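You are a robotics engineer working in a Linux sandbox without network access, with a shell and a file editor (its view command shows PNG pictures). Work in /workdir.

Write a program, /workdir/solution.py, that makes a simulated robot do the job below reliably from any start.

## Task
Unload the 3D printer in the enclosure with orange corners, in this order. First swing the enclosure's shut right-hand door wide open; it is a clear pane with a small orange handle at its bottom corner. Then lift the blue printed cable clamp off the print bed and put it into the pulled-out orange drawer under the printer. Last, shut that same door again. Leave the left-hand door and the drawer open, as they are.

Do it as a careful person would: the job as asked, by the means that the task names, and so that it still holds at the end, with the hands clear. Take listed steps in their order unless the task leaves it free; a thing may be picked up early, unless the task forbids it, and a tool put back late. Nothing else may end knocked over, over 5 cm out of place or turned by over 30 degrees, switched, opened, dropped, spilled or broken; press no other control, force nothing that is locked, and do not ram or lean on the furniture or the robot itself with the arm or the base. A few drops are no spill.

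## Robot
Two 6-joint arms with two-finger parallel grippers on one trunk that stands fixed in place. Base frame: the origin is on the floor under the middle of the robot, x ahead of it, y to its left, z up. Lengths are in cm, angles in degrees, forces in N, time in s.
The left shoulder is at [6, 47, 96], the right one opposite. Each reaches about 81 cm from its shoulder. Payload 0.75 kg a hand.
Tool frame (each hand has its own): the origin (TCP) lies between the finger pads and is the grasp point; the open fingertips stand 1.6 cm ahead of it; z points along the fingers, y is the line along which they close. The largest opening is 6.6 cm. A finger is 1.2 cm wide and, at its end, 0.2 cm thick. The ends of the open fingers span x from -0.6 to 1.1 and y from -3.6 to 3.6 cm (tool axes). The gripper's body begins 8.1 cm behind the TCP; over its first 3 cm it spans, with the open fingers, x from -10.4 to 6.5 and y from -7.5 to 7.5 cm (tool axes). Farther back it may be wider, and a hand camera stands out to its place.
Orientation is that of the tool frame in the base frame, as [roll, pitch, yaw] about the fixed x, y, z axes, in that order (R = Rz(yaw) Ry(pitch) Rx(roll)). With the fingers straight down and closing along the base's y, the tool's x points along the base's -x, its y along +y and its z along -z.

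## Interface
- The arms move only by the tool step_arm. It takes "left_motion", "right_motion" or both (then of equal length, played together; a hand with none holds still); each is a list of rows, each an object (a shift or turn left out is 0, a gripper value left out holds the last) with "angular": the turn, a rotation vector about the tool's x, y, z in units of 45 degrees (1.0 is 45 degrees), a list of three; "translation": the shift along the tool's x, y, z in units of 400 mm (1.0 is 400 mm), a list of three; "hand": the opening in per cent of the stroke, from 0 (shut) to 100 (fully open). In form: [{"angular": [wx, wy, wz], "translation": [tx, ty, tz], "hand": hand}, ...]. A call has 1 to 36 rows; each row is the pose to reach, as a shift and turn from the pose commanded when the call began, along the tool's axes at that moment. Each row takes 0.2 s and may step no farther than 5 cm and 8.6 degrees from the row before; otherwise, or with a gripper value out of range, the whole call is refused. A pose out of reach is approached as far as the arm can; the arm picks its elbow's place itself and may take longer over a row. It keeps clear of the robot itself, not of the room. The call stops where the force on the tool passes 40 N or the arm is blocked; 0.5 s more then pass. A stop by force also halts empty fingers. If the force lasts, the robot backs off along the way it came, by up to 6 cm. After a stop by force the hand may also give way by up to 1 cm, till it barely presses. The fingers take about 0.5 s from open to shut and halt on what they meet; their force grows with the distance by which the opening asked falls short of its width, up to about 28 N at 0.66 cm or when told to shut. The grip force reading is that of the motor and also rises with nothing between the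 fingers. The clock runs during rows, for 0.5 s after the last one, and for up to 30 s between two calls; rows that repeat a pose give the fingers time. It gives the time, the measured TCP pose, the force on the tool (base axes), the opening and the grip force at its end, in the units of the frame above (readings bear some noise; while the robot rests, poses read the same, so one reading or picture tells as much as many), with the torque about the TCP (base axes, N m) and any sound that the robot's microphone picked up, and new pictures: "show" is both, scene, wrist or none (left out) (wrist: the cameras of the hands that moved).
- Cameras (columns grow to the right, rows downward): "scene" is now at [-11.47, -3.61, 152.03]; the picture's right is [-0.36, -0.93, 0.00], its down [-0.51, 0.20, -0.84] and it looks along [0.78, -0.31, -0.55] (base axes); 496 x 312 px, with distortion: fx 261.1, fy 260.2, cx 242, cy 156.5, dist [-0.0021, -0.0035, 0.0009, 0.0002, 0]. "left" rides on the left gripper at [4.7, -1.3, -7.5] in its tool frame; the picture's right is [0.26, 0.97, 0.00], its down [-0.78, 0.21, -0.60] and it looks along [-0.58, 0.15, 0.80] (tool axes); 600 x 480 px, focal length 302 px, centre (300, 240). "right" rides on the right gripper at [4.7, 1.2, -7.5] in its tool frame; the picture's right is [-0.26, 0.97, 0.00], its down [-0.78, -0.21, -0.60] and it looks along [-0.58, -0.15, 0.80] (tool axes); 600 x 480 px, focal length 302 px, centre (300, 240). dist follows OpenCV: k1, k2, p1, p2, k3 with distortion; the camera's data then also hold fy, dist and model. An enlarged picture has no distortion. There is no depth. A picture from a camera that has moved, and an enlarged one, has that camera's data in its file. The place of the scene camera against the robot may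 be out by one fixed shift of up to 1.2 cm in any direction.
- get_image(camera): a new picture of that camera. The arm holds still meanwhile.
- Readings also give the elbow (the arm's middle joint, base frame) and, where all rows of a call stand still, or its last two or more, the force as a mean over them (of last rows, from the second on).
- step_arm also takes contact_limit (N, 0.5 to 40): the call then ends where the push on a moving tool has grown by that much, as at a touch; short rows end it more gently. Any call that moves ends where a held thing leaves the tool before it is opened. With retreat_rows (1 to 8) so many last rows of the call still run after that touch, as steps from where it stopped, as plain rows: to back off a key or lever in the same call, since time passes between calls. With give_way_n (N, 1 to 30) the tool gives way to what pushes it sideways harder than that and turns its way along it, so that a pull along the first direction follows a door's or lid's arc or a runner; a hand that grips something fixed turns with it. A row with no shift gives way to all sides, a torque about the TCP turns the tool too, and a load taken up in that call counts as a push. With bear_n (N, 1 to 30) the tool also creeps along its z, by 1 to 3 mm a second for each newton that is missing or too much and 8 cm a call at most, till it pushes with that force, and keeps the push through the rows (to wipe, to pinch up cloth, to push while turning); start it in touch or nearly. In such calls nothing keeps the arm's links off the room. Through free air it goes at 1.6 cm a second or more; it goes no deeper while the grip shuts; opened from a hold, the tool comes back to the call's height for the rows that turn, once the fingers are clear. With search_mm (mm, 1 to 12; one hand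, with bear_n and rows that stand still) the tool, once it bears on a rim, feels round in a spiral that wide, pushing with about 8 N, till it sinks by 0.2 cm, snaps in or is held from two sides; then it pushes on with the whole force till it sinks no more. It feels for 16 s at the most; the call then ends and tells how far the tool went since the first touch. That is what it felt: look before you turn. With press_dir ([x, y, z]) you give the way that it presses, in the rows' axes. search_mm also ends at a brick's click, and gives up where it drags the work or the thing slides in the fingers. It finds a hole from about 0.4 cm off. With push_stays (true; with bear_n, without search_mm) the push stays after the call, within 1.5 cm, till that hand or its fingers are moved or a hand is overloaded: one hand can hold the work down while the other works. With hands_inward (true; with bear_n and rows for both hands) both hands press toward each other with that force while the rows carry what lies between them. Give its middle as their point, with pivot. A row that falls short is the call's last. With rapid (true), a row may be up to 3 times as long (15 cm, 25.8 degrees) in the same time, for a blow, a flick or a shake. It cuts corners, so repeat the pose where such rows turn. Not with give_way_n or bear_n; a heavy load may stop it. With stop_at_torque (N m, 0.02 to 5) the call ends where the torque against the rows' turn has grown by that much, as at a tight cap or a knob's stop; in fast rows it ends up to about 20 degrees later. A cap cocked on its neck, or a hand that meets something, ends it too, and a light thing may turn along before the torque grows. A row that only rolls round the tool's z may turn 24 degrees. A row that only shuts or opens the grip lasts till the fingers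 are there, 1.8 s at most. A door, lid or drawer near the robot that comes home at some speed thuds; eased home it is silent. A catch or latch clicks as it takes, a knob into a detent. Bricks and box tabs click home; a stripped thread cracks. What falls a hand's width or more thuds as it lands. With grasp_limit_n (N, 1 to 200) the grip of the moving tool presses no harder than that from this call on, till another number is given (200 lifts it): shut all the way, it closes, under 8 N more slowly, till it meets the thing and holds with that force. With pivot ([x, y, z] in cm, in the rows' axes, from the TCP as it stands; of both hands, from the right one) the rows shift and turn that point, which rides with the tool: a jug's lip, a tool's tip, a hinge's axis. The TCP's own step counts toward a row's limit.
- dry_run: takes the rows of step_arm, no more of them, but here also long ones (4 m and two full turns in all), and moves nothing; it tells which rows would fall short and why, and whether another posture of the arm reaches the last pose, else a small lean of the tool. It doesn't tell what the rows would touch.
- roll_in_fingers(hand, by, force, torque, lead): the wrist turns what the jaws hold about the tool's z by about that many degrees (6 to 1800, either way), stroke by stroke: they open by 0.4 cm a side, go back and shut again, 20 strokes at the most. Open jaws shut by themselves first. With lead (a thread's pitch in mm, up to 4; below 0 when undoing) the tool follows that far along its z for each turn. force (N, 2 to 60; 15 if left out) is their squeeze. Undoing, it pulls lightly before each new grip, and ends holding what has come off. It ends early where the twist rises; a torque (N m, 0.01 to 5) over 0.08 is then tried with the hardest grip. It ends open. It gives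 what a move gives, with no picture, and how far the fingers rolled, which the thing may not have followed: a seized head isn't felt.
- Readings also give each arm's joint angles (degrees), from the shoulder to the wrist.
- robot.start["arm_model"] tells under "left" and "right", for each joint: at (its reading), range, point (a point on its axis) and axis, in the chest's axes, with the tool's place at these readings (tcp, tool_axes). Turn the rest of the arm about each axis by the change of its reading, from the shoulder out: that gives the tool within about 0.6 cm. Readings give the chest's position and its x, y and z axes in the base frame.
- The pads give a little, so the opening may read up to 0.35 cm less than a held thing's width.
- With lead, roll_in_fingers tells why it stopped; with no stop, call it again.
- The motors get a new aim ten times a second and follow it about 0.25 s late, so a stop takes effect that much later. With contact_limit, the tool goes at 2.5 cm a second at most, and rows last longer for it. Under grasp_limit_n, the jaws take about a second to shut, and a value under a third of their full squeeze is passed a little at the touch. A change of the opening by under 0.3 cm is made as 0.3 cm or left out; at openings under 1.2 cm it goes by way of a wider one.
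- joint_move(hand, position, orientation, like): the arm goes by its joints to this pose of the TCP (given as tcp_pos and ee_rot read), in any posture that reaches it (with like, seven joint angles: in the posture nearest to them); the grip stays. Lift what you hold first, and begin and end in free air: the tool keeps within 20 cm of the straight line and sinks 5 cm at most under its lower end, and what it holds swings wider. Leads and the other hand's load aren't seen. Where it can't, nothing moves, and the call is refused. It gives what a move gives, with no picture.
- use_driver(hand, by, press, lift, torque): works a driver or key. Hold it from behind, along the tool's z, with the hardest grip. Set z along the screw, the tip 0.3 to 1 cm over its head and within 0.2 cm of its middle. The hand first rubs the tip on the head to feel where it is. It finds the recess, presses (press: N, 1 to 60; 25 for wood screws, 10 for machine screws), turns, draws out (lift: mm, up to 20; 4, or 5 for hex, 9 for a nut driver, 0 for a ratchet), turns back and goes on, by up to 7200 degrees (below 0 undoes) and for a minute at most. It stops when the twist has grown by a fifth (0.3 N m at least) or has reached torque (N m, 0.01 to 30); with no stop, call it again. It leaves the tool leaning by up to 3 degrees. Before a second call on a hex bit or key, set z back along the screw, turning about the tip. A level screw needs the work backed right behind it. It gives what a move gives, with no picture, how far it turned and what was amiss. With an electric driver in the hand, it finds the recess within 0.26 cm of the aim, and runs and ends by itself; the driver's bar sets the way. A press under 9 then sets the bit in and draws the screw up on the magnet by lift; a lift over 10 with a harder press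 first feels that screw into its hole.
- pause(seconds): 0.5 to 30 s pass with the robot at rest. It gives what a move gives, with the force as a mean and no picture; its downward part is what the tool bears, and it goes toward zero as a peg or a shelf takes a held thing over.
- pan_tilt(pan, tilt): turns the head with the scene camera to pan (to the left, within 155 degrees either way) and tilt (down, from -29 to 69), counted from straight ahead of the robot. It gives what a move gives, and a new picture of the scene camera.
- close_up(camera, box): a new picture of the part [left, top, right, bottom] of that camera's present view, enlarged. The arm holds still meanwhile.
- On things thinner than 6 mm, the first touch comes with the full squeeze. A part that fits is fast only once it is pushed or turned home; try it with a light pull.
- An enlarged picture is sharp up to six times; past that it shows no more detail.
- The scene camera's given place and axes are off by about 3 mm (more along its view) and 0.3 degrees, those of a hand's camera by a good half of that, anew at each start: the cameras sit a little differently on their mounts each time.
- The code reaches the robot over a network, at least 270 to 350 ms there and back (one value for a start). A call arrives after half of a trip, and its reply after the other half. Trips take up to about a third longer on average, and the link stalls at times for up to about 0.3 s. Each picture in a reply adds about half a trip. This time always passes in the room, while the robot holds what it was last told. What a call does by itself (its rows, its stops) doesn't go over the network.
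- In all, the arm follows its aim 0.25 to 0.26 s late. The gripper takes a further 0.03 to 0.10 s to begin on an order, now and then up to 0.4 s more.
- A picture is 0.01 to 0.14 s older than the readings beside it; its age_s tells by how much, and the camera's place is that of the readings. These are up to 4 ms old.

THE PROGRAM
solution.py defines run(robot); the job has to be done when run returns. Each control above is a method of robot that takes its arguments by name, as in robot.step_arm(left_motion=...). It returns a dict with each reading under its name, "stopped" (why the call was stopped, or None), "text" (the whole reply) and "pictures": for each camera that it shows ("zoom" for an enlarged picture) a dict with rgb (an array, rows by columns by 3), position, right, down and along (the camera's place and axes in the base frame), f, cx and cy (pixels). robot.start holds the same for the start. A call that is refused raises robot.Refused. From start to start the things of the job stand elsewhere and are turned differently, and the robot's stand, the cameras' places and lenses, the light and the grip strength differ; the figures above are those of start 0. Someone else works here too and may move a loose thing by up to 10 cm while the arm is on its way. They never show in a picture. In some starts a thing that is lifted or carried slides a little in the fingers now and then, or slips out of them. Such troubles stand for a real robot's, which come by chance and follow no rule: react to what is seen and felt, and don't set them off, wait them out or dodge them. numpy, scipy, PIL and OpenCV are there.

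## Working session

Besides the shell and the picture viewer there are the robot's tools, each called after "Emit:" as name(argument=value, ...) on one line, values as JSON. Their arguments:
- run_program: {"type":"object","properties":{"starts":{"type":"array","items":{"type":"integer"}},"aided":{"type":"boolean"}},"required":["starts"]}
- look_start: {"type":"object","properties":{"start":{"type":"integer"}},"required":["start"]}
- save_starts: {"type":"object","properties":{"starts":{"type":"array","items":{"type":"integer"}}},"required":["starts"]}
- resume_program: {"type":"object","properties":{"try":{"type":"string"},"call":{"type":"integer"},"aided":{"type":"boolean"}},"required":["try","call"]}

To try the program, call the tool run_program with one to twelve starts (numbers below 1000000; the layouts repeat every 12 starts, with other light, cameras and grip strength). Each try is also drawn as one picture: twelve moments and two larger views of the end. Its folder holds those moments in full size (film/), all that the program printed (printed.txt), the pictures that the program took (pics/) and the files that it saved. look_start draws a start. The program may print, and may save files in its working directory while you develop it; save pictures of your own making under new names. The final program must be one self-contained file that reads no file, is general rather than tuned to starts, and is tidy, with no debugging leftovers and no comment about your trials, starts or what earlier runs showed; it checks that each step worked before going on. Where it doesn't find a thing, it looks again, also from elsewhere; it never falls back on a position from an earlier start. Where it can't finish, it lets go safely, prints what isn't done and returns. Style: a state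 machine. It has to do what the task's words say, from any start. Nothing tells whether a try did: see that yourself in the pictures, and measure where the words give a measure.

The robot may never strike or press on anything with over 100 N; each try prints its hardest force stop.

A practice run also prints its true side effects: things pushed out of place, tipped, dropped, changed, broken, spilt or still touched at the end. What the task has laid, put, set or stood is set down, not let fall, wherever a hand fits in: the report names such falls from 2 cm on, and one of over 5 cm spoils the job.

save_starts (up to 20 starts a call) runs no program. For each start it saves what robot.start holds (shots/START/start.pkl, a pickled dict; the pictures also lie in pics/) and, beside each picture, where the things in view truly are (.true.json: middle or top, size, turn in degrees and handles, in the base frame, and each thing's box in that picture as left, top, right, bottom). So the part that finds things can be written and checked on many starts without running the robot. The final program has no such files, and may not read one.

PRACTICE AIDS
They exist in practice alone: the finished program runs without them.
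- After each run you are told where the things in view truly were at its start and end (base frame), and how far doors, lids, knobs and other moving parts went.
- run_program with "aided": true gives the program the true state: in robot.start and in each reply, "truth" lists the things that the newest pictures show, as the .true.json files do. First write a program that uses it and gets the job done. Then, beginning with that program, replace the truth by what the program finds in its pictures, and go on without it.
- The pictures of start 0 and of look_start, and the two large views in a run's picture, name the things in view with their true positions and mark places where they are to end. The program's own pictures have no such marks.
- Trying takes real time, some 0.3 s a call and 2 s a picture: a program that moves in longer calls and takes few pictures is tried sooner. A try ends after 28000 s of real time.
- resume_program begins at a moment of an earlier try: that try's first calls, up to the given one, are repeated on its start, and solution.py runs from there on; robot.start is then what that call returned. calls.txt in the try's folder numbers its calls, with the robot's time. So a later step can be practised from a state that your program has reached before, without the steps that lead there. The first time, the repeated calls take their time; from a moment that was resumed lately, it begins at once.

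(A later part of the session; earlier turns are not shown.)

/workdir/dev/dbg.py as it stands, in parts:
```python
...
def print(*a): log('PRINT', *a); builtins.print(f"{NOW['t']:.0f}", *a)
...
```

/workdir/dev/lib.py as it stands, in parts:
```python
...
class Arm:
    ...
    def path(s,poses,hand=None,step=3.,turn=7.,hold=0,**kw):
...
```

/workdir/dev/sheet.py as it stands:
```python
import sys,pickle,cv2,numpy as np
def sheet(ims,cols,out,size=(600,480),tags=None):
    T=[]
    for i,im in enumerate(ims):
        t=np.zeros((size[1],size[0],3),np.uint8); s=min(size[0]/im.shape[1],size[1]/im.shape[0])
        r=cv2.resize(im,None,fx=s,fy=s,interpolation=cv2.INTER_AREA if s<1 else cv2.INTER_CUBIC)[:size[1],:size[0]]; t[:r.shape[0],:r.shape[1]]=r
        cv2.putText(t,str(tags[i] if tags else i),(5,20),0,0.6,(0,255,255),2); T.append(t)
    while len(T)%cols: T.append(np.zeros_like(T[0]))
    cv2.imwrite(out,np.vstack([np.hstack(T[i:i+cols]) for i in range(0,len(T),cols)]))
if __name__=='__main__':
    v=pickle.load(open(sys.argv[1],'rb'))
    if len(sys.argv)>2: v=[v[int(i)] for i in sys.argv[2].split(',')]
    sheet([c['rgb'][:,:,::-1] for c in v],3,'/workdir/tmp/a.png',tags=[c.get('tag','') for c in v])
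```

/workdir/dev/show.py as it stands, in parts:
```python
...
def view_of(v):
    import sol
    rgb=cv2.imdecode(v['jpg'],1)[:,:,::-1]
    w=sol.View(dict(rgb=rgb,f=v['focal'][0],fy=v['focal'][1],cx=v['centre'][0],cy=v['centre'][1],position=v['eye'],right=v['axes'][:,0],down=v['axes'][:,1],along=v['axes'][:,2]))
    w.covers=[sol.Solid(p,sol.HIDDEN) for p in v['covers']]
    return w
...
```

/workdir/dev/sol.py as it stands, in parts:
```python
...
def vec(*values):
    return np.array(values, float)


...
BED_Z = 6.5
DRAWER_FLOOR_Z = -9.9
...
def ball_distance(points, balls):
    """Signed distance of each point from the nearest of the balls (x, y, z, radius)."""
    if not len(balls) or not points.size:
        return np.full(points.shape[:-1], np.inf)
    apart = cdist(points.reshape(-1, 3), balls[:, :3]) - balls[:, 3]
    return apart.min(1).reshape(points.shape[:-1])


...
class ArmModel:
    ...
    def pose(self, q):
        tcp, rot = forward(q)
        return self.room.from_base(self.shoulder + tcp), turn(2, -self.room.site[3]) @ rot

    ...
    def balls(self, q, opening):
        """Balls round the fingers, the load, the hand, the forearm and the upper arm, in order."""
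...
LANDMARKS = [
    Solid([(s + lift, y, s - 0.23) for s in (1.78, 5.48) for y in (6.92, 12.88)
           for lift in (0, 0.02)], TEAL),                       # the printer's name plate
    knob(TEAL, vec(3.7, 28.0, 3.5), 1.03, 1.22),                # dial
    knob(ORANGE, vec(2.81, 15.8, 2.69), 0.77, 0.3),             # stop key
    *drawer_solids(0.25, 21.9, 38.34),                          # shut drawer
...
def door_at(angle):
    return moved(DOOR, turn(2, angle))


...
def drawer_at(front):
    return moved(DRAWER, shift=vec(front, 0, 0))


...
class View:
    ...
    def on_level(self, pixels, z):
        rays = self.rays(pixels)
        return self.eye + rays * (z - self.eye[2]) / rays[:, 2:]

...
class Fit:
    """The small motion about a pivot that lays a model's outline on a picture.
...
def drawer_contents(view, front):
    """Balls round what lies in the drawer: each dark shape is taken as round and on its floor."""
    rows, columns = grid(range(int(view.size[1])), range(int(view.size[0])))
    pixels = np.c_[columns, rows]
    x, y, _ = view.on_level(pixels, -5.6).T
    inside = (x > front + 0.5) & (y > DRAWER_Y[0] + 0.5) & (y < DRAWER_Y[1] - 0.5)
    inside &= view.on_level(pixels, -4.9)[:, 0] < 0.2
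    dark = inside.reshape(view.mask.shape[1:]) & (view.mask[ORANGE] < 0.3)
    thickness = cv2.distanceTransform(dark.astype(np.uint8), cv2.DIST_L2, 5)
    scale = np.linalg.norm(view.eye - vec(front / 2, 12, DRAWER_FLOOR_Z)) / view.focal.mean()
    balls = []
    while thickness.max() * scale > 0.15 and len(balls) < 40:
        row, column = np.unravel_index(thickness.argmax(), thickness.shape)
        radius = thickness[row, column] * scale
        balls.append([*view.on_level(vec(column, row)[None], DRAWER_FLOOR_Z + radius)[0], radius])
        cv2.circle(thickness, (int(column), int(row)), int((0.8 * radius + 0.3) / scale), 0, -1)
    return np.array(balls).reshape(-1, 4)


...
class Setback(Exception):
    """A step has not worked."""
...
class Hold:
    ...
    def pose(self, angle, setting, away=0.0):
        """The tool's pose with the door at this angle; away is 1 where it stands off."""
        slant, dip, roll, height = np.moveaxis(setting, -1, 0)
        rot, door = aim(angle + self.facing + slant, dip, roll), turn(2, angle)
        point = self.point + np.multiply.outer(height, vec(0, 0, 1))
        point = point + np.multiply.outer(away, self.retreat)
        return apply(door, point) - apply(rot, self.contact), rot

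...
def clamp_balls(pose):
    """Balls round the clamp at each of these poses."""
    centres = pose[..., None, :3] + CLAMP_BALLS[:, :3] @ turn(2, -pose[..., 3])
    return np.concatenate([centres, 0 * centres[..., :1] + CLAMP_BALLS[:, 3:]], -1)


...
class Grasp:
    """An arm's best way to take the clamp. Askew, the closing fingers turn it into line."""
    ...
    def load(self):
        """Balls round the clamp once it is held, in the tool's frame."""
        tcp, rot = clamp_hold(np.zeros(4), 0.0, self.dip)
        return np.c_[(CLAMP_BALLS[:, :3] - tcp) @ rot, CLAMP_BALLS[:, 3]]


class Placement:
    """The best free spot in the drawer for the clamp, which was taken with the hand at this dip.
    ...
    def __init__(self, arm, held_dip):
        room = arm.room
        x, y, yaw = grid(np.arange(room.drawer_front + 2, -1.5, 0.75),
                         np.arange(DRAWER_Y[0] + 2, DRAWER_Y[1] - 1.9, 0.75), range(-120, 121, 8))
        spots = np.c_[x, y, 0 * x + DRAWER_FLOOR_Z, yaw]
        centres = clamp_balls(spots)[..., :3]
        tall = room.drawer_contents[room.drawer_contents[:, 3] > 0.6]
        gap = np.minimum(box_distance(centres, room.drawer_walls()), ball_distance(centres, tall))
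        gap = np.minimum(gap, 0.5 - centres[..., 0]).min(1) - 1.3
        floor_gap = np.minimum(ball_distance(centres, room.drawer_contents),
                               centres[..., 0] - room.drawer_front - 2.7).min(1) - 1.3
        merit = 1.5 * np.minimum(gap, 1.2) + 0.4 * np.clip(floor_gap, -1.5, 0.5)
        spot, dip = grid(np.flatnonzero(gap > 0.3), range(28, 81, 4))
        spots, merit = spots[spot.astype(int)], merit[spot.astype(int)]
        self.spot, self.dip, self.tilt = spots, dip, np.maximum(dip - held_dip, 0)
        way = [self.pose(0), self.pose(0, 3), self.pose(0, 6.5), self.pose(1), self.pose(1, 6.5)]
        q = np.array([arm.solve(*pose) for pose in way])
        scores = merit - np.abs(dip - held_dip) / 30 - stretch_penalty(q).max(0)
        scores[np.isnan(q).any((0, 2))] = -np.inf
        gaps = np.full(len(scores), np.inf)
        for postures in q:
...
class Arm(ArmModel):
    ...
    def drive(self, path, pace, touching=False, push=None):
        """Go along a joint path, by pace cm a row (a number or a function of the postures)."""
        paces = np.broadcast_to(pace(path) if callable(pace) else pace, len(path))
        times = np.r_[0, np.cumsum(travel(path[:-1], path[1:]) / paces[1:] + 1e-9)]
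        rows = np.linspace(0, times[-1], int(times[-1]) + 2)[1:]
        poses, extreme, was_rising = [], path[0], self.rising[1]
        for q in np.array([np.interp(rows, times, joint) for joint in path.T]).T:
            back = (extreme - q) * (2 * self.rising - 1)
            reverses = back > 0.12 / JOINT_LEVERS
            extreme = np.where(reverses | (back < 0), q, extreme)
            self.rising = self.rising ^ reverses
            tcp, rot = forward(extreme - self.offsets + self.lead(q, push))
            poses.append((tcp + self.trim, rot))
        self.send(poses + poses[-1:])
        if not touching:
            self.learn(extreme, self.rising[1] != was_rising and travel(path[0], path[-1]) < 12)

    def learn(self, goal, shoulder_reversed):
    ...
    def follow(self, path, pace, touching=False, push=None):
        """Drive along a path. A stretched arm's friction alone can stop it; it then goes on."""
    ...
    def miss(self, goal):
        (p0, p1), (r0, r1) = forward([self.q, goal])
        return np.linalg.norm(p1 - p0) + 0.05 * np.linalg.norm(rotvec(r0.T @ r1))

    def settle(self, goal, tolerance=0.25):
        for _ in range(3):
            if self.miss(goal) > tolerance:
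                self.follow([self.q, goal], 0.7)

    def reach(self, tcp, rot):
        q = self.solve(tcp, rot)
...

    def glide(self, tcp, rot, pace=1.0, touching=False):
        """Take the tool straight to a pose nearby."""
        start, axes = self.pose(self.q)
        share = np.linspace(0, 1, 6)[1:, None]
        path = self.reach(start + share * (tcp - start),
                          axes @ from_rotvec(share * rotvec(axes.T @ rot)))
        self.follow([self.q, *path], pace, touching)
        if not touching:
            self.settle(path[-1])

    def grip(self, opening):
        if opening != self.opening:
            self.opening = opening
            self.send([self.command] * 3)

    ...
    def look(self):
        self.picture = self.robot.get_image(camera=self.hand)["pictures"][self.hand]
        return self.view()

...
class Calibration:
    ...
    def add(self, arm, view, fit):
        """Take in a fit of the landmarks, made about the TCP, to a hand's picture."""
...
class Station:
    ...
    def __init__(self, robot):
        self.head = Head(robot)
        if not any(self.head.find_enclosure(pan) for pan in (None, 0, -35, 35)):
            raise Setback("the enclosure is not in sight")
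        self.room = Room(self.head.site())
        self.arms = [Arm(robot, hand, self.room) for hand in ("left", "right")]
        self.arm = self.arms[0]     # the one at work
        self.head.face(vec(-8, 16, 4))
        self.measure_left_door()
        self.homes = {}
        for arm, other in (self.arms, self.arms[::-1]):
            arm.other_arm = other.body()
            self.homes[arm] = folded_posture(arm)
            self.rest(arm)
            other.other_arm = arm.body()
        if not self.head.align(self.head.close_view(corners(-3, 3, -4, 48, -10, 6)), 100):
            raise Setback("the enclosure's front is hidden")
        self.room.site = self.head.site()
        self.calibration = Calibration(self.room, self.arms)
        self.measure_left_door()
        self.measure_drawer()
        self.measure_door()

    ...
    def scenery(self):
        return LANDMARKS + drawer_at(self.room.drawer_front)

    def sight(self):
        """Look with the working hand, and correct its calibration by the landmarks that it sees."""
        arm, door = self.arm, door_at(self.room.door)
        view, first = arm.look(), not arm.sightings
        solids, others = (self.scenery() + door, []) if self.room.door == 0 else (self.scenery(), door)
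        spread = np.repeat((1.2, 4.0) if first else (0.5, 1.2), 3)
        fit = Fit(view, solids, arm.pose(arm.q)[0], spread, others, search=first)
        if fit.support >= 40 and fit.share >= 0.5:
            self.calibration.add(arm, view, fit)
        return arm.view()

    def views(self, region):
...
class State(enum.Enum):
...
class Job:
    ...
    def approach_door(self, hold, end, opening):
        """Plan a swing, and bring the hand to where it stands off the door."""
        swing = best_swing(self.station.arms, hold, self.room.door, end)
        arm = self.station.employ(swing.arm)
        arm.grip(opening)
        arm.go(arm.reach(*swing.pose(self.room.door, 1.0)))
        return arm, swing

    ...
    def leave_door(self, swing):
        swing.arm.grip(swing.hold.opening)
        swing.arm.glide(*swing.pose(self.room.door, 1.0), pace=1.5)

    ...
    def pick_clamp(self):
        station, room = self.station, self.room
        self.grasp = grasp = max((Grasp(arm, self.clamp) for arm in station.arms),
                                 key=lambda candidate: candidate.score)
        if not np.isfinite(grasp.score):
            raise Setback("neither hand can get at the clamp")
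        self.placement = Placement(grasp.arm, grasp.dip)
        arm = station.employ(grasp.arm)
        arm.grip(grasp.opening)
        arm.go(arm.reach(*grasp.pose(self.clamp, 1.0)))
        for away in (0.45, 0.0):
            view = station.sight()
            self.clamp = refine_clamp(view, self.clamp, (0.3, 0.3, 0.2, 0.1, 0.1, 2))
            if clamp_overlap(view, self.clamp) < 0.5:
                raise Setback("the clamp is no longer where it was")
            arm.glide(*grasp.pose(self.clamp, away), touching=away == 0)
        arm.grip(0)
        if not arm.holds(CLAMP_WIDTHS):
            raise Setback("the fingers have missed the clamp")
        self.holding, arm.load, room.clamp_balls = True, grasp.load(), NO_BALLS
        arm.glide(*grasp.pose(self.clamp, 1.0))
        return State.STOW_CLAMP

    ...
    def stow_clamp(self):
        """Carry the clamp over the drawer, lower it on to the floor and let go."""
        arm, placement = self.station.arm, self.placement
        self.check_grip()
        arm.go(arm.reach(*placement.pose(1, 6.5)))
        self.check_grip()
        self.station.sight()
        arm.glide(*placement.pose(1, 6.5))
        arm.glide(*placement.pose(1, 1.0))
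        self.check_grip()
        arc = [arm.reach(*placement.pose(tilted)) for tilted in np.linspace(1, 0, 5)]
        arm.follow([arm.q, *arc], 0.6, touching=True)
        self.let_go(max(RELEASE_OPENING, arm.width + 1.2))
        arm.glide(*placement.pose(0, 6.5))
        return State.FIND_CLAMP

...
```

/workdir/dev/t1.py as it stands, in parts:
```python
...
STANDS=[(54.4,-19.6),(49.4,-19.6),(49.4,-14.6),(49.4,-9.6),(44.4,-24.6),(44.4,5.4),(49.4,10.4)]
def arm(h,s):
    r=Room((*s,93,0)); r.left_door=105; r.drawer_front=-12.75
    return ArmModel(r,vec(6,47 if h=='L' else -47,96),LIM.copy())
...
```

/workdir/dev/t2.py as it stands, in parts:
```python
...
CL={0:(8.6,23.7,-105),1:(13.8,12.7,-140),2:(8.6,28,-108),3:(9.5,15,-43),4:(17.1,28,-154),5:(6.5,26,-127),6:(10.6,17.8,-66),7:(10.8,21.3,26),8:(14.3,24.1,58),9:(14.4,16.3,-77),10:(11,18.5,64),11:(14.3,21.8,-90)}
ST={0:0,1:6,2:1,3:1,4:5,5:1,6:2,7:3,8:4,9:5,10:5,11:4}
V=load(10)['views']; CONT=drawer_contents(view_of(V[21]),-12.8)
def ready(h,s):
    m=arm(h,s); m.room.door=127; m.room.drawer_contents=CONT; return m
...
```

Emit:
run_program(starts=[1], aided=true)

```text
start 1: the program ran to its end; ended at 242 s after 91 calls; force stops 0; side effects: none; picture: runs/011_start1/film.png
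truly, at the start (base frame, cm): orange enclosure right door middle [49.4, 21.1, 114.6], turned to 0.0 degrees (shut 0.0, open 130.0); blue cable clamp middle [63.2, 23.1, 100.5], turned -140.0 degrees; orange tool drawer middle [45.3, 22.6, 84.0], slid to 13.0 (shut 0.0, open 16.0); black enclosure right door middle [54.0, -57.0, 123.0], turned to 0.0 degrees (shut 0.0, open 130.0); orange enclosure left door middle [39.1, 57.4, 114.6], turned to 105.0 degrees (shut 0.0, open 130.0); black enclosure left door middle [44.3, -21.1, 123.0], turned to 99.0 degrees (shut 0.0, open 130.0); black enclosure printer stop key middle [56.3, -52.0, 100.3], slid to -0.0 (shut 0.0, open 0.2); black enclosure printer dial middle [56.9, -39.8, 101.4], turned to -50.0 degrees (shut -50.0, open 50.0); black enclosure printer start key middle [57.8, -52.0, 101.9], slid to -0.0 (shut 0.0, open 0.2); orange enclosure printer stop key middle [52.1, 26.2, 95.8], slid to -0.0 (shut 0.0, open 0.2); orange enclosure printer dial middle [52.7, 38.4, 96.9], turned to -50.0 degrees (shut -50.0, open 50.0); orange enclosure printer start key middle [53.6, 26.2, 97.4], slid to -0.0 (shut 0.0, open 0.2); hex key middle [41.0, 22.8, 83.3], turned -86.0 degrees; black enclosure power button middle [53.6, -20.0, 102.6], slid to -0.0 (shut 0.0, open 0.3); stubby screwdriver middle [47.5, 22.8, 84.7], turned -95.0 degrees; orange enclosure power button middle [49.0, 57.7, 97.9], slid to -0.0 (shut 0.0, open 0.3)
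truly, at the end (base frame, cm): orange enclosure right door middle [49.4, 21.1, 114.6], turned to -0.0 degrees (shut 0.0, open 130.0); blue cable clamp middle [43.9, 19.8, 84.7], turned -88.0 degrees; orange tool drawer middle [45.3, 22.6, 84.0], slid to 13.0 (shut 0.0, open 16.0); orange enclosure left door middle [39.1, 57.4, 114.6], turned to 105.0 degrees (shut 0.0, open 130.0); orange enclosure power button middle [49.0, 57.7, 97.9], slid to -0.0 (shut 0.0, open 0.3); black enclosure left door middle [44.3, -21.1, 123.0], turned to 99.0 degrees (shut 0.0, open 130.0); black enclosure right door middle [54.0, -57.0, 123.0], turned to 0.0 degrees (shut 0.0, open 130.0); orange enclosure printer dial middle [52.7, 38.4, 96.9], turned to -50.0 degrees (shut -50.0, open 50.0); black enclosure printer stop key middle [56.3, -52.0, 100.3], slid to -0.0 (shut 0.0, open 0.2); black enclosure printer dial middle [56.9, -39.8, 101.4], turned to -50.0 degrees (shut -50.0, open 50.0); black enclosure printer start key middle [57.8, -52.0, 101.9], slid to -0.0 (shut 0.0, open 0.2); orange enclosure printer start key middle [53.6, 26.2, 97.4], slid to -0.0 (shut 0.0, open 0.2); black enclosure power button middle [53.6, -20.0, 102.6], slid to -0.0 (shut 0.0, open 0.3); hex key middle [41.0, 22.8, 83.3], turned -86.0 degrees
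truly, parts that move: orange enclosure right door turns from 0 (shut) to 130 (open) degrees: 0 at the start, 0 to 128.2 on the way, -0 at the end; orange tool drawer slides from 0 (shut) to 160 (open) mm: 130 at the start, 130 to 130 on the way, 130 at the end; black enclosure right door turns from 0 (shut) to 130 (open) degrees: 0 at the start, 0 to 0 on the way, 0 at the end; orange enclosure left door turns from 0 (shut) to 130 (open) degrees: 105 at the start, 105 to 105 on the way, 105 at the end; black enclosure left door turns from 0 (shut) to 130 (open) degrees: 99 at the start, 99 to 99 on the way, 99 at the end; black enclosure printer stop key slides from 0 (shut) to 2 (open) mm: -0 at the start, -0 to -0 on the way, -0 at the end; black enclosure printer dial turns from -50 (shut) to 50 (open) degrees: -50 at the start, -50 to -50 on the way, -50 at the end; black enclosure printer start key slides from 0 (shut) to 2 (open) mm: -0 at the start, -0 to -0 on the way, -0 at the end
242 Done: the clamp is in the drawer and the door is shut.
```

```bash
cd /workdir; cut -c1-230 runs/011_start1/log.txt | sed -n '8,200p'
```

```text
    9   fit 2 [-0.28 -0.21  0.2  -0.04 -0.01  0.23] 155 0.81
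    9   setting 3 104.47
    9   setting 4 -12.74
    9   setting 5 0.63
    9   fit 6 [ 0.01 -0.01  0.02 -0.    0.   -0.43] 48 0.98
    9   door 0.0  TRUE clamp [13.8 12.7  7.5] yaw -50 tilt 0 door 0.0
    9 == PULL_DOOR  TRUE clamp [13.8 12.7  7.5] yaw -50 tilt 0 door 0.0
    9   swing left [[10.0, 22.0, -90.0, 0.74], [0.0, 22.0, -90.0, 0.74]] 1.85 cpu 0.1
    9   route 2 len 46 gap 5.9 cpu 0.0
   16   l p=[-7.96 23.81 10.06] miss=[ 0.04 -0.19  0.06] e=126 up=1 trim=[ 0.04  0.03 -0.09] F=[2. 1. 9.] w=6.6 
   16   fit 7 [-0.7   0.65 -0.74 -0.33  1.7   1.01] 164 0.88
   16   calib site [49.98 10.11 92.99  0.12] off [-0.12 -0.08 -0.18  0.25 -1.24  0.96] mount [-0.02  0.02  0.04  0.   -0.01  0.  ] chi 1.4
   18   grip 4.0 -> 4.0
   18   route 7 len 56 gap 2.5 cpu 0.1
   26   l p=[-7.05 21.    1.97] miss=[ 0.13 -0.04 -0.03] e=137 up=1 trim=[-0.1   0.06 -0.06] F=[2. 0. 6.] w=4.0 
   26   fit 8 [ 0.07 -0.05  0.11 -0.05 -0.25  0.21] 19 0.13
   26   grip 4.0 -> 4.0
   29   l p=[-4.56 20.99  1.44] miss=[-0.08 -0.05  0.03] e=134 up=1 trim=[-0.02  0.11 -0.09] F=[-11.   6.   3.] w=4.0 
   29   fit 9 [ 0.01 -0.03 -0.03 -0.07 -0.01 -0.02] 9 0.06
   32   grip 2.6 -> 2.6
   34   l p=[-2.74 20.93  1.06] miss=[-0.06 -0.11  0.05] e=131 up=1 trim=[ 0.03  0.22 -0.14] F=[-11.   7.   3.] w=2.6 
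   35   grip 0 -> 1.24
   37   l p=[-2.4  20.98  1.64] miss=[-0.01  0.   -0.01] e=131 up=1 trim=[ 0.03  0.22 -0.14] F=[ 4. -5. -1.] w=1.24 T-6.0
   38   l p=[-2.44 20.99  1.65] miss=[-0.05  0.01 -0.  ] e=131 up=1 trim=[ 0.03  0.22 -0.14] F=[11. -2. -3.] w=1.24 T-10.0
   39   l p=[-2.47 20.99  1.66] miss=[-0.08  0.01  0.01] e=131 up=1 trim=[ 0.03  0.22 -0.14] F=[18. -4.  3.] w=1.24 T-14.0
   40   l p=[-2.53 20.99  1.66] miss=[-0.14  0.01  0.01] e=131 up=1 trim=[ 0.03  0.22 -0.14] F=[23. -2.  2.] w=1.24 T-18.0
   42   l p=[-3.   20.93  1.62] miss=[-0.61 -0.04 -0.03] e=131 up=1 trim=[ 0.03  0.22 -0.14] F=[2. 1. 8.] w=1.27 T-22.0
   43   l p=[-3.21 20.92  1.63] miss=[-0.81 -0.06 -0.02] e=132 up=1 trim=[ 0.03  0.22 -0.14] F=[ 6.  2. 13.] w=1.24 T-26.0
   56   l p=[-19.75   8.5    1.66] miss=[-0.11  0.21  0.66] e=88 up=1 trim=[ 0.03  0.22 -0.14] F=[-11.  20.  13.] w=1.21 T
   58   grip 3.2 -> 3.22
   60   l p=[-21.75   4.72   1.69] miss=[ 0.11  0.18 -0.31] e=79 up=1 trim=[-0.07  0.04  0.16] F=[-4. 20.  1.] w=3.22 
   62   l p=[-21.97   4.52   2.34] miss=[-0.12 -0.02  0.34] e=78 up=0 trim=[0.02 0.06 0.05] F=[ 1.  4. -9.] w=3.22 
   63   l p=[-21.98   4.5    2.17] miss=[-0.13 -0.05  0.17] e=78 up=1 trim=[ 0.03  0.09 -0.04] F=[-2. 11.  2.] w=3.22 
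   63   setting 10 56.86
   63   fit 11 [ 0.   -0.    0.   -0.   -0.    1.24] 24 0.89
   63   door 58.1  TRUE clamp [13.8 12.7  7.5] yaw -50 tilt 0 door 60.0
   63 == WIDEN_DOOR  TRUE clamp [13.8 12.7  7.5] yaw -50 tilt 0 door 60.0
   63   swing left [[9.0, 5.0, 0.0, 6.0], [-36.0, 5.0, 0.0, 6.0]] 2.14 cpu 0.3
   66   grip 6.6 -> 6.6
   66   route 15 len 136 gap 3.2 cpu 0.3
   78   l p=[-22.29  14.     6.06] miss=[0.12 0.05 0.06] e=160 up=1 trim=[-0.09  0.04 -0.1 ] F=[-3. -4.  7.] w=6.6 
   82   l p=[-17.35  10.75   6.08] miss=[-0.03 -0.03  0.08] e=151 up=1 trim=[-0.06  0.08 -0.19] F=[-7. 10.  3.] w=6.6 
   83   grip 2.8 -> 2.79
   94   l p=[-16.09 -12.54   5.53] miss=[-0.01  0.02 -0.47] e=76 up=1 trim=[-0.06  0.08 -0.19] F=[-4. 19.  3.] w=2.79 T
   96   grip 6.6 -> 6.6
   98   l p=[-20.78 -16.13   5.51] miss=[ 0.04  0.1  -0.49] e=65 up=1 trim=[-0.1  -0.02  0.29] F=[ 0. 25.  2.] w=6.6 
  100   l p=[-20.9  -16.31   6.03] miss=[-0.08 -0.08  0.03] e=64 up=0 trim=[-0.02  0.06  0.28] F=[ 2.  4. -8.] w=6.6 
  100   route 9 len 156 gap 2.0 cpu 0.2
  108   l p=[-29.29  37.04  19.38] miss=[-0.04  0.06  0.35] e=114 up=0 trim=[ 0.02  0.01 -0.07] F=[7. 0. 8.] w=6.6 
  108   setting 12 127.28
  108   fit 13 [-0.01  0.01 -0.01  0.   -0.    0.12] 37 0.63
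  108   door 127.4  TRUE clamp [13.8 12.7  7.5] yaw -50 tilt 0 door 128.2
  108 == FIND_CLAMP  TRUE clamp [13.8 12.7  7.5] yaw -50 tilt 0 door 128.2
  108   sightings 14 [array([13.65, 12.69,  6.5 ]), array([37.25, 39.19,  0.  ]), array([37.05,  5.08,  0.  ])]
  108   fit 15 [ 0.15  0.03 -0.    0.    0.   -0.  ] 89 0.74
  108   clamp [ 13.65  12.69   6.5  130.  ] -> [ 13.8   12.71   6.5  130.  ] overlap 0.89 -> 0.92  TRUE clamp [13.8 12.7  7.5] yaw -50 tilt 0 door 128.2
  108   setting 16 -12.74
  108 == PICK_CLAMP  TRUE clamp [13.8 12.7  7.5] yaw -50 tilt 0 door 128.2
  108   grasp left score 1.8 gap 2.1 skew 0 dip 56
  108   grasp right score -inf gap -inf skew -48 dip 20
  108   place [-5.49  9.75 -9.9   0.  ] score 4.1 gap 1.6 dip 56 tilt 0 cpu 3.2
  116   grip 5.0 -> 4.99
  116   route 2 len 99 gap 3.7 cpu 0.0
  121   l p=[11.54 15.69 13.44] miss=[ 0.18  0.07 -0.32] e=51 up=1 trim=[-0.16 -0.06  0.24] F=[-26.   7.  -8.] w=4.99 
  121   fit 17 [0. 0. 0. 0. 0. 0.] 0 0.0
  121   fit 18 [-0.18 -0.02 -0.11  0.    0.   -0.96] 47 0.64
  121   clamp [ 13.8   12.71   6.5  130.  ] -> [ 13.62  12.69   6.39 129.04] overlap 0.74 -> 0.85  TRUE clamp [13.8 12.7  7.5] yaw -50 tilt 0 door 128.2
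  123   l p=[11.7  14.99 10.96] miss=[-0.02 -0.05  0.1 ] e=55 up=1 trim=[-0.15 -0.01  0.14] F=[ 6. -0.  9.] w=4.99 
  123   fit 19 [ 0.03  0.   -0.    0.01 -0.04  0.05] 2 0.12
  123   fit 20 [ 0.1  -0.11 -0.02  0.    0.   -0.58] 56 0.7
  123   clamp [ 13.62  12.69   6.39 129.04] -> [ 13.72  12.58   6.37 128.46] overlap 0.81 -> 0.83  TRUE clamp [13.8 12.7  7.5] yaw -50 tilt 0 door 128.2
  126   l p=[12.15 14.46  8.37] miss=[-0.08  0.   -0.18] e=57 up=1 trim=[-0.15 -0.01  0.14] F=[-3.  1.  4.] w=4.99 T
  127   grip 0 -> 2.42
  130   l p=[11.35 15.65 13.44] miss=[-0.01  0.1  -0.19] e=51 up=0 trim=[-0.11 -0.11  0.2 ] F=[ -3.   0. -11.] w=2.42 
  130 == STOW_CLAMP  TRUE clamp [12.9 13.9 12.7] yaw -49 tilt 0 door 128.2
  130   route 13 len 82 gap 2.4 cpu 0.2
  135   l p=[-7.88  9.7  -0.95] miss=[ 0.01 -0.05  0.26] e=111 up=1 trim=[-0.12 -0.06 -0.05] F=[ 4. -3.  8.] w=2.42 
  135   fit 21 [ 0.37 -0.03  0.44  0.35 -1.54  0.58] 96 0.92
  135   calib site [49.95  9.89 92.88 -0.1 ] off [ 0.07  0.26  0.   -1.63 -2.11  2.82] mount [ 0.03  0.01 -0.06  0.12  0.07  0.07] chi 6.1
  136   l p=[-7.99  9.6  -1.33] miss=[-0.1  -0.15 -0.12] e=111 up=1 trim=[-0.01  0.03  0.06] F=[-0.  2.  4.] w=2.42 
  139   l p=[-7.76  9.74 -6.55] miss=[ 0.13 -0.01  0.16] e=114 up=1 trim=[-0.14  0.03 -0.1 ] F=[ 1. -4.  7.] w=2.42 
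  141   l p=[-7.79  9.67 -7.43] miss=[ 0.09 -0.08  0.27] e=115 up=1 trim=[-0.14  0.03 -0.1 ] F=[ 1. -1.  8.] w=2.39 T
  143   grip 3.8 -> 3.81
  146   l p=[-8.08  9.69 -1.3 ] miss=[-0.19 -0.06 -0.09] e=111 up=0 trim=[ 0.    0.04 -0.08] F=[ -1.   1. -11.] w=3.81 
  146 == FIND_CLAMP  TRUE clamp [-5.5  9.4 -8.3] yaw 2 tilt 12 door 128.2
  146   route 2 len 86 gap 4.1 cpu 0.0
  151   l p=[-29.31  37.08  19.08] miss=[ 0.05 -0.01 -0.06] e=115 up=0 trim=[-0.04  0.06 -0.01] F=[ 9. -3.  8.] w=3.81 
  151   sightings 22 [array([-4.86,  9.61, -9.9 ]), array([37.26, 39.2 ,  0.  ]), array([36.85,  4.95,  0.  ])]
  151   fit 23 [ 0.2   0.1   0.    0.   -0.    1.74] 43 0.47
  151   clamp [-4.86  9.61 -9.9   0.  ] -> [-4.67  9.71 -9.9   1.74] overlap 0.80 -> 0.84  TRUE clamp [-5.5  9.4 -8.3] yaw 2 tilt 12 door 128.2
  151 == SWING_BACK  TRUE clamp [-5.5  9.4 -8.3] yaw 2 tilt 12 door 128.2
  151   swing left [[-36.0, 5.0, 0.0, 6.0], [9.0, 5.0, 0.0, 6.0]] 2.14 cpu 0.3
  154   grip 6.6 -> 6.6
  154   route 6 len 157 gap 1.9 cpu 0.2
  163   l p=[-20.84 -16.1    5.66] miss=[ 0.13 -0.06 -0.34] e=66 up=1 trim=[-0.18  0.13  0.32] F=[-2. 22.  2.] w=6.6 
  166   l p=[-16.36 -12.37   6.47] miss=[-0.15  0.02  0.47] e=77 up=0 trim=[-0.03  0.1  -0.15] F=[  3. -23.  -5.] w=6.6 
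  168   l p=[-16.17 -12.4    5.5 ] miss=[ 0.04 -0.01 -0.5 ] e=78 up=1 trim=[-0.07  0.12  0.35] F=[-2.  6.  4.] w=6.6 
  169   l p=[-16.13 -12.55   6.22] miss=[ 0.07 -0.16  0.22] e=77 up=0 trim=[-0.09  0.22  0.31] F=[-1.  2. -8.] w=6.6 
  170   l p=[-16.14 -12.34   5.93] miss=[ 0.06  0.05 -0.07] e=78 up=0 trim=[-0.11  0.14  0.35] F=[  3. -23.  -6.] w=6.6 
  172   grip 2.8 -> 2.79
  183   l p=[-16.74  11.72   6.39] miss=[-0.03  0.02  0.39] e=153 up=0 trim=[-0.11  0.14  0.35] F=[  3. -14.  -9.] w=2.79 T
  184   grip 6.6 -> 6.6
  188   l p=[-21.6   15.25   6.5 ] miss=[0.03 0.1  0.5 ] e=163 up=0 trim=[-0.15  0.01 -0.15] F=[  8. -12.  -7.] w=6.6 
  190   l p=[-21.55  15.29   5.96] miss=[ 0.07  0.14 -0.04] e=163 up=1 trim=[-0.18 -0.04 -0.15] F=[ 1. -1. 10.] w=6.6 
  190   setting 24 55.44
  190   fit 25 [ 0.   -0.    0.    0.   -0.    1.27] 24 0.89
  190   door 56.7  TRUE clamp [-5.5  9.4 -8.3] yaw 2 tilt 12 door 58.5
  190 == PRESS_HOME  TRUE clamp [-5.5  9.4 -8.3] yaw 2 tilt 12 door 58.5
  190   swing left [[0.0, 27.0, -90.0, 4.0], [0.0, 27.0, -90.0, 4.0]] 2.5 cpu 0.2
  193   grip 0.0 -> 0.0
  193   route 9 len 174 gap 2.4 cpu 0.3
  211   l p=[-19.26   5.82   4.52] miss=[-0.13 -0.12 -0.2 ] e=81 up=1 trim=[-0.05  0.08  0.05] F=[-6. 20. -1.] w=0.0 
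  213   l p=[-17.47   8.21   4.76] miss=[ 0.12 -0.08  0.03] e=87 up=0 trim=[-0.17  0.16  0.04] F=[  7. -20.  -2.] w=0.0 
  220   l p=[-4.3  18.9   4.81] miss=[-0.11  0.05  0.08] e=127 up=0 trim=[-0.17  0.16  0.04] F=[  9. -11.  -3.] w=0.0 T
  225   l p=[-2.16 19.31  4.46] miss=[-0.3   0.09 -0.26] e=127 up=1 trim=[-0.17  0.16  0.04] F=[-20.   7.   0.] w=0.0 T
  227   l p=[-1.94 19.34  4.44] miss=[-0.41  0.09 -0.29] e=127 up=1 trim=[-0.17  0.16  0.04] F=[-16.   2.  -3.] w=0.0 T4.0
  228 SOUND ['heard: click'] {'heard': 'click'}
  228   l p=[-1.81 19.33  4.47] miss=[-0.28  0.08 -0.25] e=127 up=1 trim=[-0.17  0.16  0.04] F=[-19.   0.  -6.] w=0.0 T8.0
  228   grip 0.0 -> 0.0
  231   l p=[-5.56 19.4   4.62] miss=[-0.03  0.15 -0.11] e=133 up=0 trim=[-0.13  0.    0.07] F=[12. -9. -3.] w=0.0 
  231   route 2 len 81 gap 2.3 cpu 0.0
  242   l p=[-29.48  37.13  19.26] miss=[-0.12  0.05  0.12] e=115 up=0 trim=[ 0.   -0.03 -0.03] F=[ 4. -3. -9.] w=0.0 
  242   setting 26 0.62
  242   fit 27 [ 0.   -0.01  0.01 -0.    0.   -0.47] 47 0.96
  242   door 0.0  TRUE clamp [-5.5  9.4 -8.3] yaw 2 tilt 12 door -0.0
  242 PRINT Done: the clamp is in the drawer and the door is shut.
```

View /workdir/runs/011_start1/film.png

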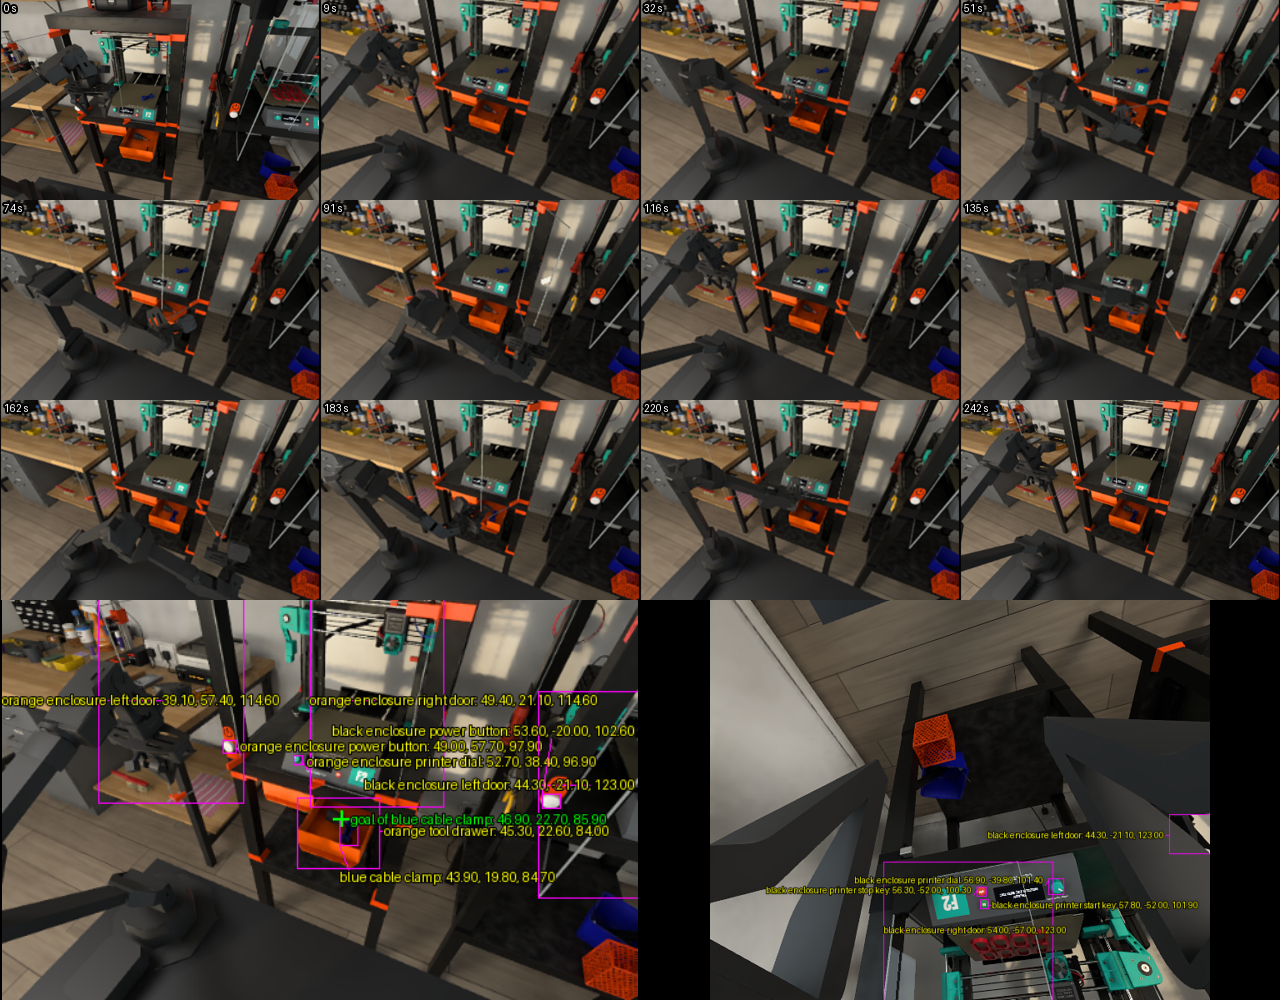

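```bash
cd /workdir/dev; python3 show.py 11 7,8,9,18,20,21,23,16,27
```

```text
(no output)
```

View /workdir/tmp/a.png

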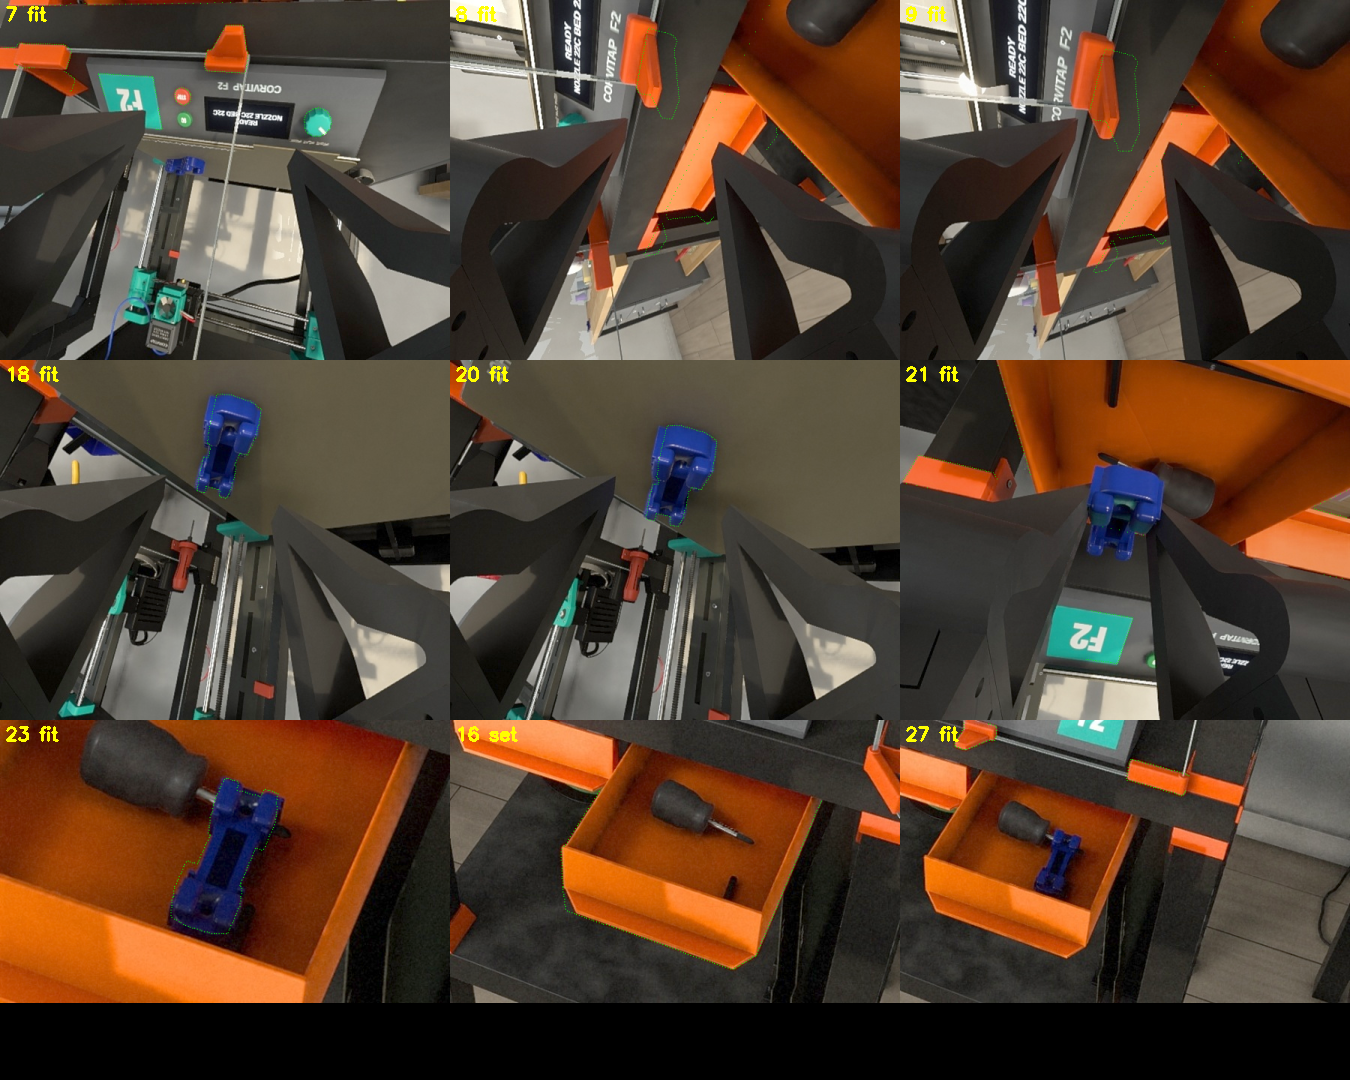

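```bash
cd /workdir/dev; cat > ed.py <<'EOF'
def sub(f,a,b):
    s=open(f).read(); assert s.count(a)==1,(f,a,s.count(a)); open(f,'w').write(s.replace(a,b))
EOF
python3 - <<'EOF'
from ed import sub
sub('p5.py','''        view, first = arm.look(), not arm.sightings
        solids, others = (self.scenery() + door, []) if self.room.door == 0 else (self.scenery(), door)
        spread = np.repeat((1.2, 4.0) if first else (0.5, 1.2), 3)
        fit = Fit(view, solids, arm.pose(arm.q)[0], spread, others, search=first)
        if fit.support >= 40 and fit.share >= 0.5:
            self.calibration.add(arm, view, fit)
        return arm.view()
''','''        fixed, loose = (self.scenery(), door) if self.room.door else (self.scenery() + door, [])
        view, tcp = arm.look(), arm.pose(arm.q)[0]
        fit = Fit(view, fixed, tcp, np.repeat((0.6, 1.5), 3), loose, search=False)
        if fit.share < 0.8:
            fit = max(fit, Fit(view, fixed, tcp, np.repeat((1.2, 4.0), 3), loose),
                      key=lambda choice: choice.support)
        self.sighted = fit.support >= 40 and fit.share >= 0.5
        if self.sighted:
            self.calibration.add(arm, view, fit)
        return arm.view()
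''')
sub('p5.py','''        self.arm = self.arms[0]     # the one at work
''','''        self.arm = self.arms[0]     # the one at work
        self.sighted = False        # whether its last picture showed the landmarks
''')
sub('p6.py','''            arm.grip(opening)
            arm.glide(*swing.pose(room.door, away))
''','''            elif not station.sighted:
                raise Setback("the hand's camera does not make out the handle")
            arm.grip(opening)
            arm.glide(*swing.pose(room.door, away))
''')
sub('p2.py','''    """Balls round what lies in the drawer: each dark shape is taken as round and on its floor."""''','''    """Balls round what lies in the drawer: dark, round things that rest on their thickest part."""''')
sub('p2.py','''    balls = []
    while''','''    things, balls = cv2.connectedComponents(dark.astype(np.uint8))[1], []
    heights = {}
    while''')
sub('p2.py','''        balls.append([*view.on_level(vec(column, row)[None], DRAWER_FLOOR_Z + radius)[0], radius])
''','''        level = DRAWER_FLOOR_Z + heights.setdefault(things[row, column], radius)
        balls.append([*view.on_level(vec(column, row)[None], level)[0], radius])
''')
sub('p3.py','''        floor_gap = np.minimum(ball_distance(centres, room.drawer_contents),
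                               centres[..., 0] - room.drawer_front - 2.7).min(1) - 1.3
        merit = 1.5 * np.minimum(gap, 1.2) + 0.4 * np.clip(floor_gap, -1.5, 0.5)
''','''        unevenness = 0.3 * np.clip(room.drawer_front + 4 - centres[..., 0].min(1), 0, 1)
        for ball in room.drawer_contents:
            overlap = np.clip(2.0 - ball_distance(centres, ball[None]).min(1), 0, 1)
            unevenness = np.maximum(unevenness, overlap * (ball[2] + ball[3] - DRAWER_FLOOR_Z))
        merit = 1.5 * np.minimum(gap, 1.2) - unevenness
''')
sub('p4.py','''    def settle(self, goal, tolerance=0.25):
        for _ in range(3):
            if self.miss(goal) > tolerance:
                self.follow([self.q, goal], 0.7)

''','')
sub('p4.py','''    def glide(self, tcp, rot, pace=1.0, touching=False):
        """Take the tool straight to a pose nearby."""''','''    def glide(self, tcp, rot, pace=1.0, within=0.25, touching=False):
        """Take the tool straight to a pose nearby; in free air, make up for what it misses by."""''')
sub('p4.py','''        if not touching:
            self.settle(path[-1])
''','''        for _ in range(3):
            if not touching and self.miss(path[-1]) > within:
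                self.follow([self.q, path[-1]], 0.7)
''')
s=open('p6.py').read().replace(', pace=1.5)',', pace=1.5, within=0.8)').replace('grasp.pose(self.clamp, 1.0))\n        return State.STOW','grasp.pose(self.clamp, 1.0), within=0.8)\n        return State.STOW').replace('arm.glide(*placement.pose(0, 6.5))','arm.glide(*placement.pose(0, 6.5), within=0.8)'); open('p6.py','w').write(s)
sub('t2.py',"V=load(10)['views']; CONT=drawer_contents(view_of(V[21]),-12.8)","V=load(10)['views']; CONT=drawer_contents(view_of(load(11)['views'][16]),-12.75)")
EOF
cat > t5.py <<'EOF'
from t2 import *
print(CONT)
for n,(x,y,yaw) in CL.items():
    s=STANDS[ST[n]]; o=''
    for h in 'LR':
        m=ready(h,s); c=vec(x,y,BED_Z,yaw+90); m.room.clamp_balls=clamp_balls(c); g=Grasp(m,c)
        if np.isfinite(g.score):
            o+=f' | {h} {g.score:.1f} skew {g.skew:.0f} dip {g.dip:.0f}'; t=time.time()
            try: p=Placement(m,g.dip); o+=f' -> {p.spot[[0,1,3]]} dip {p.dip:.0f} gap {p.gap:.1f} sc {p.score:.1f} cg {ball_distance(clamp_balls(p.spot)[:,:3],CONT[CONT[:,2]>-9]).min()-1.3:.1f}'
            except Setback as e: o+=' no place'
    print(n,o)
EOF
./build.sh dbg.py; python3 t5.py; python3 - <<'EOF'
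import sys; sys.path.insert(0,'/workdir/dev')
from sol import *
from show import *
V=load(11)['views']
for i in (8,9):
    w=view_of(V[i]); fixed=LANDMARKS+drawer_at(-12.74)+door_at(0)
    f=Fit(w,fixed,vec(-5,21,1.5),np.repeat((1.2,4.),3)); print(f.motion.round(2),f.support,f.share)
EOF
```

```text
[[-1.7 15.2 -8.3  1.6]
 [-2.1 13.5 -8.3  1.3]
 [-0.1 16.6 -8.3  0.5]
 [-3.1 12.2 -8.3  0.4]
 [-2.2 12.1 -8.3  0.4]
 [-2.2 16.7 -8.3  0.4]
 [-1.2 12.4 -8.3  0.4]
 [-1.4 16.9 -8.3  0.4]
 [-3.  16.3 -8.3  0.4]
 [-0.3 14.  -8.3  0.3]
 [-3.5 14.1 -8.3  0.3]
 [ 0.3 16.1 -8.3  0.3]
 [-2.6 11.1 -8.3  0.3]
 [-2.7 10.2 -8.3  0.2]
 [-2.9  9.7 -8.3  0.2]
 [-3.   9.2 -8.3  0.2]
 [-0.6 17.1 -8.3  0.2]
 [-3.7 12.5 -8.3  0.2]
 [-3.   8.7 -8.3  0.2]
 [-3.1  8.2 -8.3  0.2]
 [-7.4  8.  -9.7  0.2]]
0  | L 1.4 skew 0 dip 40 -> [ -6.2  12.8 -72. ] dip 56 gap 1.1 sc 3.0 cg 1.0 | R -0.2 skew 36 dip 20 -> [-6.2 15.  64. ] dip 68 gap 1.4 sc 2.3 cg 0.8
1  | L 1.8 skew 0 dip 56 -> [ -6.2  12.8 -72. ] dip 56 gap 1.1 sc 3.5 cg 1.0
2  | L 0.4 skew 20 dip 24 -> [ -6.2  12.8 -72. ] dip 56 gap 1.1 sc 2.4 cg 1.0 | R -0.4 skew 44 dip 20 -> [-6.2 15.  64. ] dip 68 gap 1.4 sc 2.3 cg 0.8
3  | R 1.0 skew -24 dip 52 -> [-6.2 15.  64. ] dip 68 gap 1.4 sc 3.3 cg 0.8
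4  | L 1.4 skew 0 dip 68 -> [ -6.2  10.5 -64. ] dip 68 gap 1.4 sc 3.9 cg 0.8
5  | L 0.3 skew 28 dip 28 -> [ -6.2  12.8 -72. ] dip 56 gap 1.1 sc 2.6 cg 1.0 | R -0.8 skew 48 dip 20 -> [-6.2 15.  64. ] dip 68 gap 1.4 sc 2.3 cg 0.8
6  | L 0.5 skew -24 dip 32 -> [ -6.2  12.8 -72. ] dip 56 gap 1.1 sc 2.7 cg 1.0 | R 1.2 skew 0 dip 36 -> [-6.2 15.  64. ] dip 68 gap 1.4 sc 2.8 cg 0.8
7  | L 0.4 skew 48 dip 56 -> [ -6.2  12.8 -72. ] dip 56 gap 1.1 sc 3.5 cg 1.0
8  | R -0.0 skew 48 dip 40 -> [ -6.2  11.2 -72. ] dip 56 gap 1.1 sc 3.0 cg 1.1
9  | L 1.8 skew 0 dip 56 -> [ -6.2  10.5 -64. ] dip 68 gap 1.4 sc 3.5 cg 0.8
10  | L 1.8 skew 0 dip 56 -> [ -6.2  10.5 -64. ] dip 68 gap 1.4 sc 3.5 cg 0.8
11  | R 1.3 skew 4 dip 40 -> [ -6.2  11.2 -72. ] dip 56 gap 1.1 sc 3.0 cg 1.1
[ 0.35 -0.29  0.83 -0.35 -2.15 -0.54] 125 0.7961783439490446
[ 0.4  -0.29  0.86 -0.7  -2.15 -0.72] 117 0.7959183673469388
```

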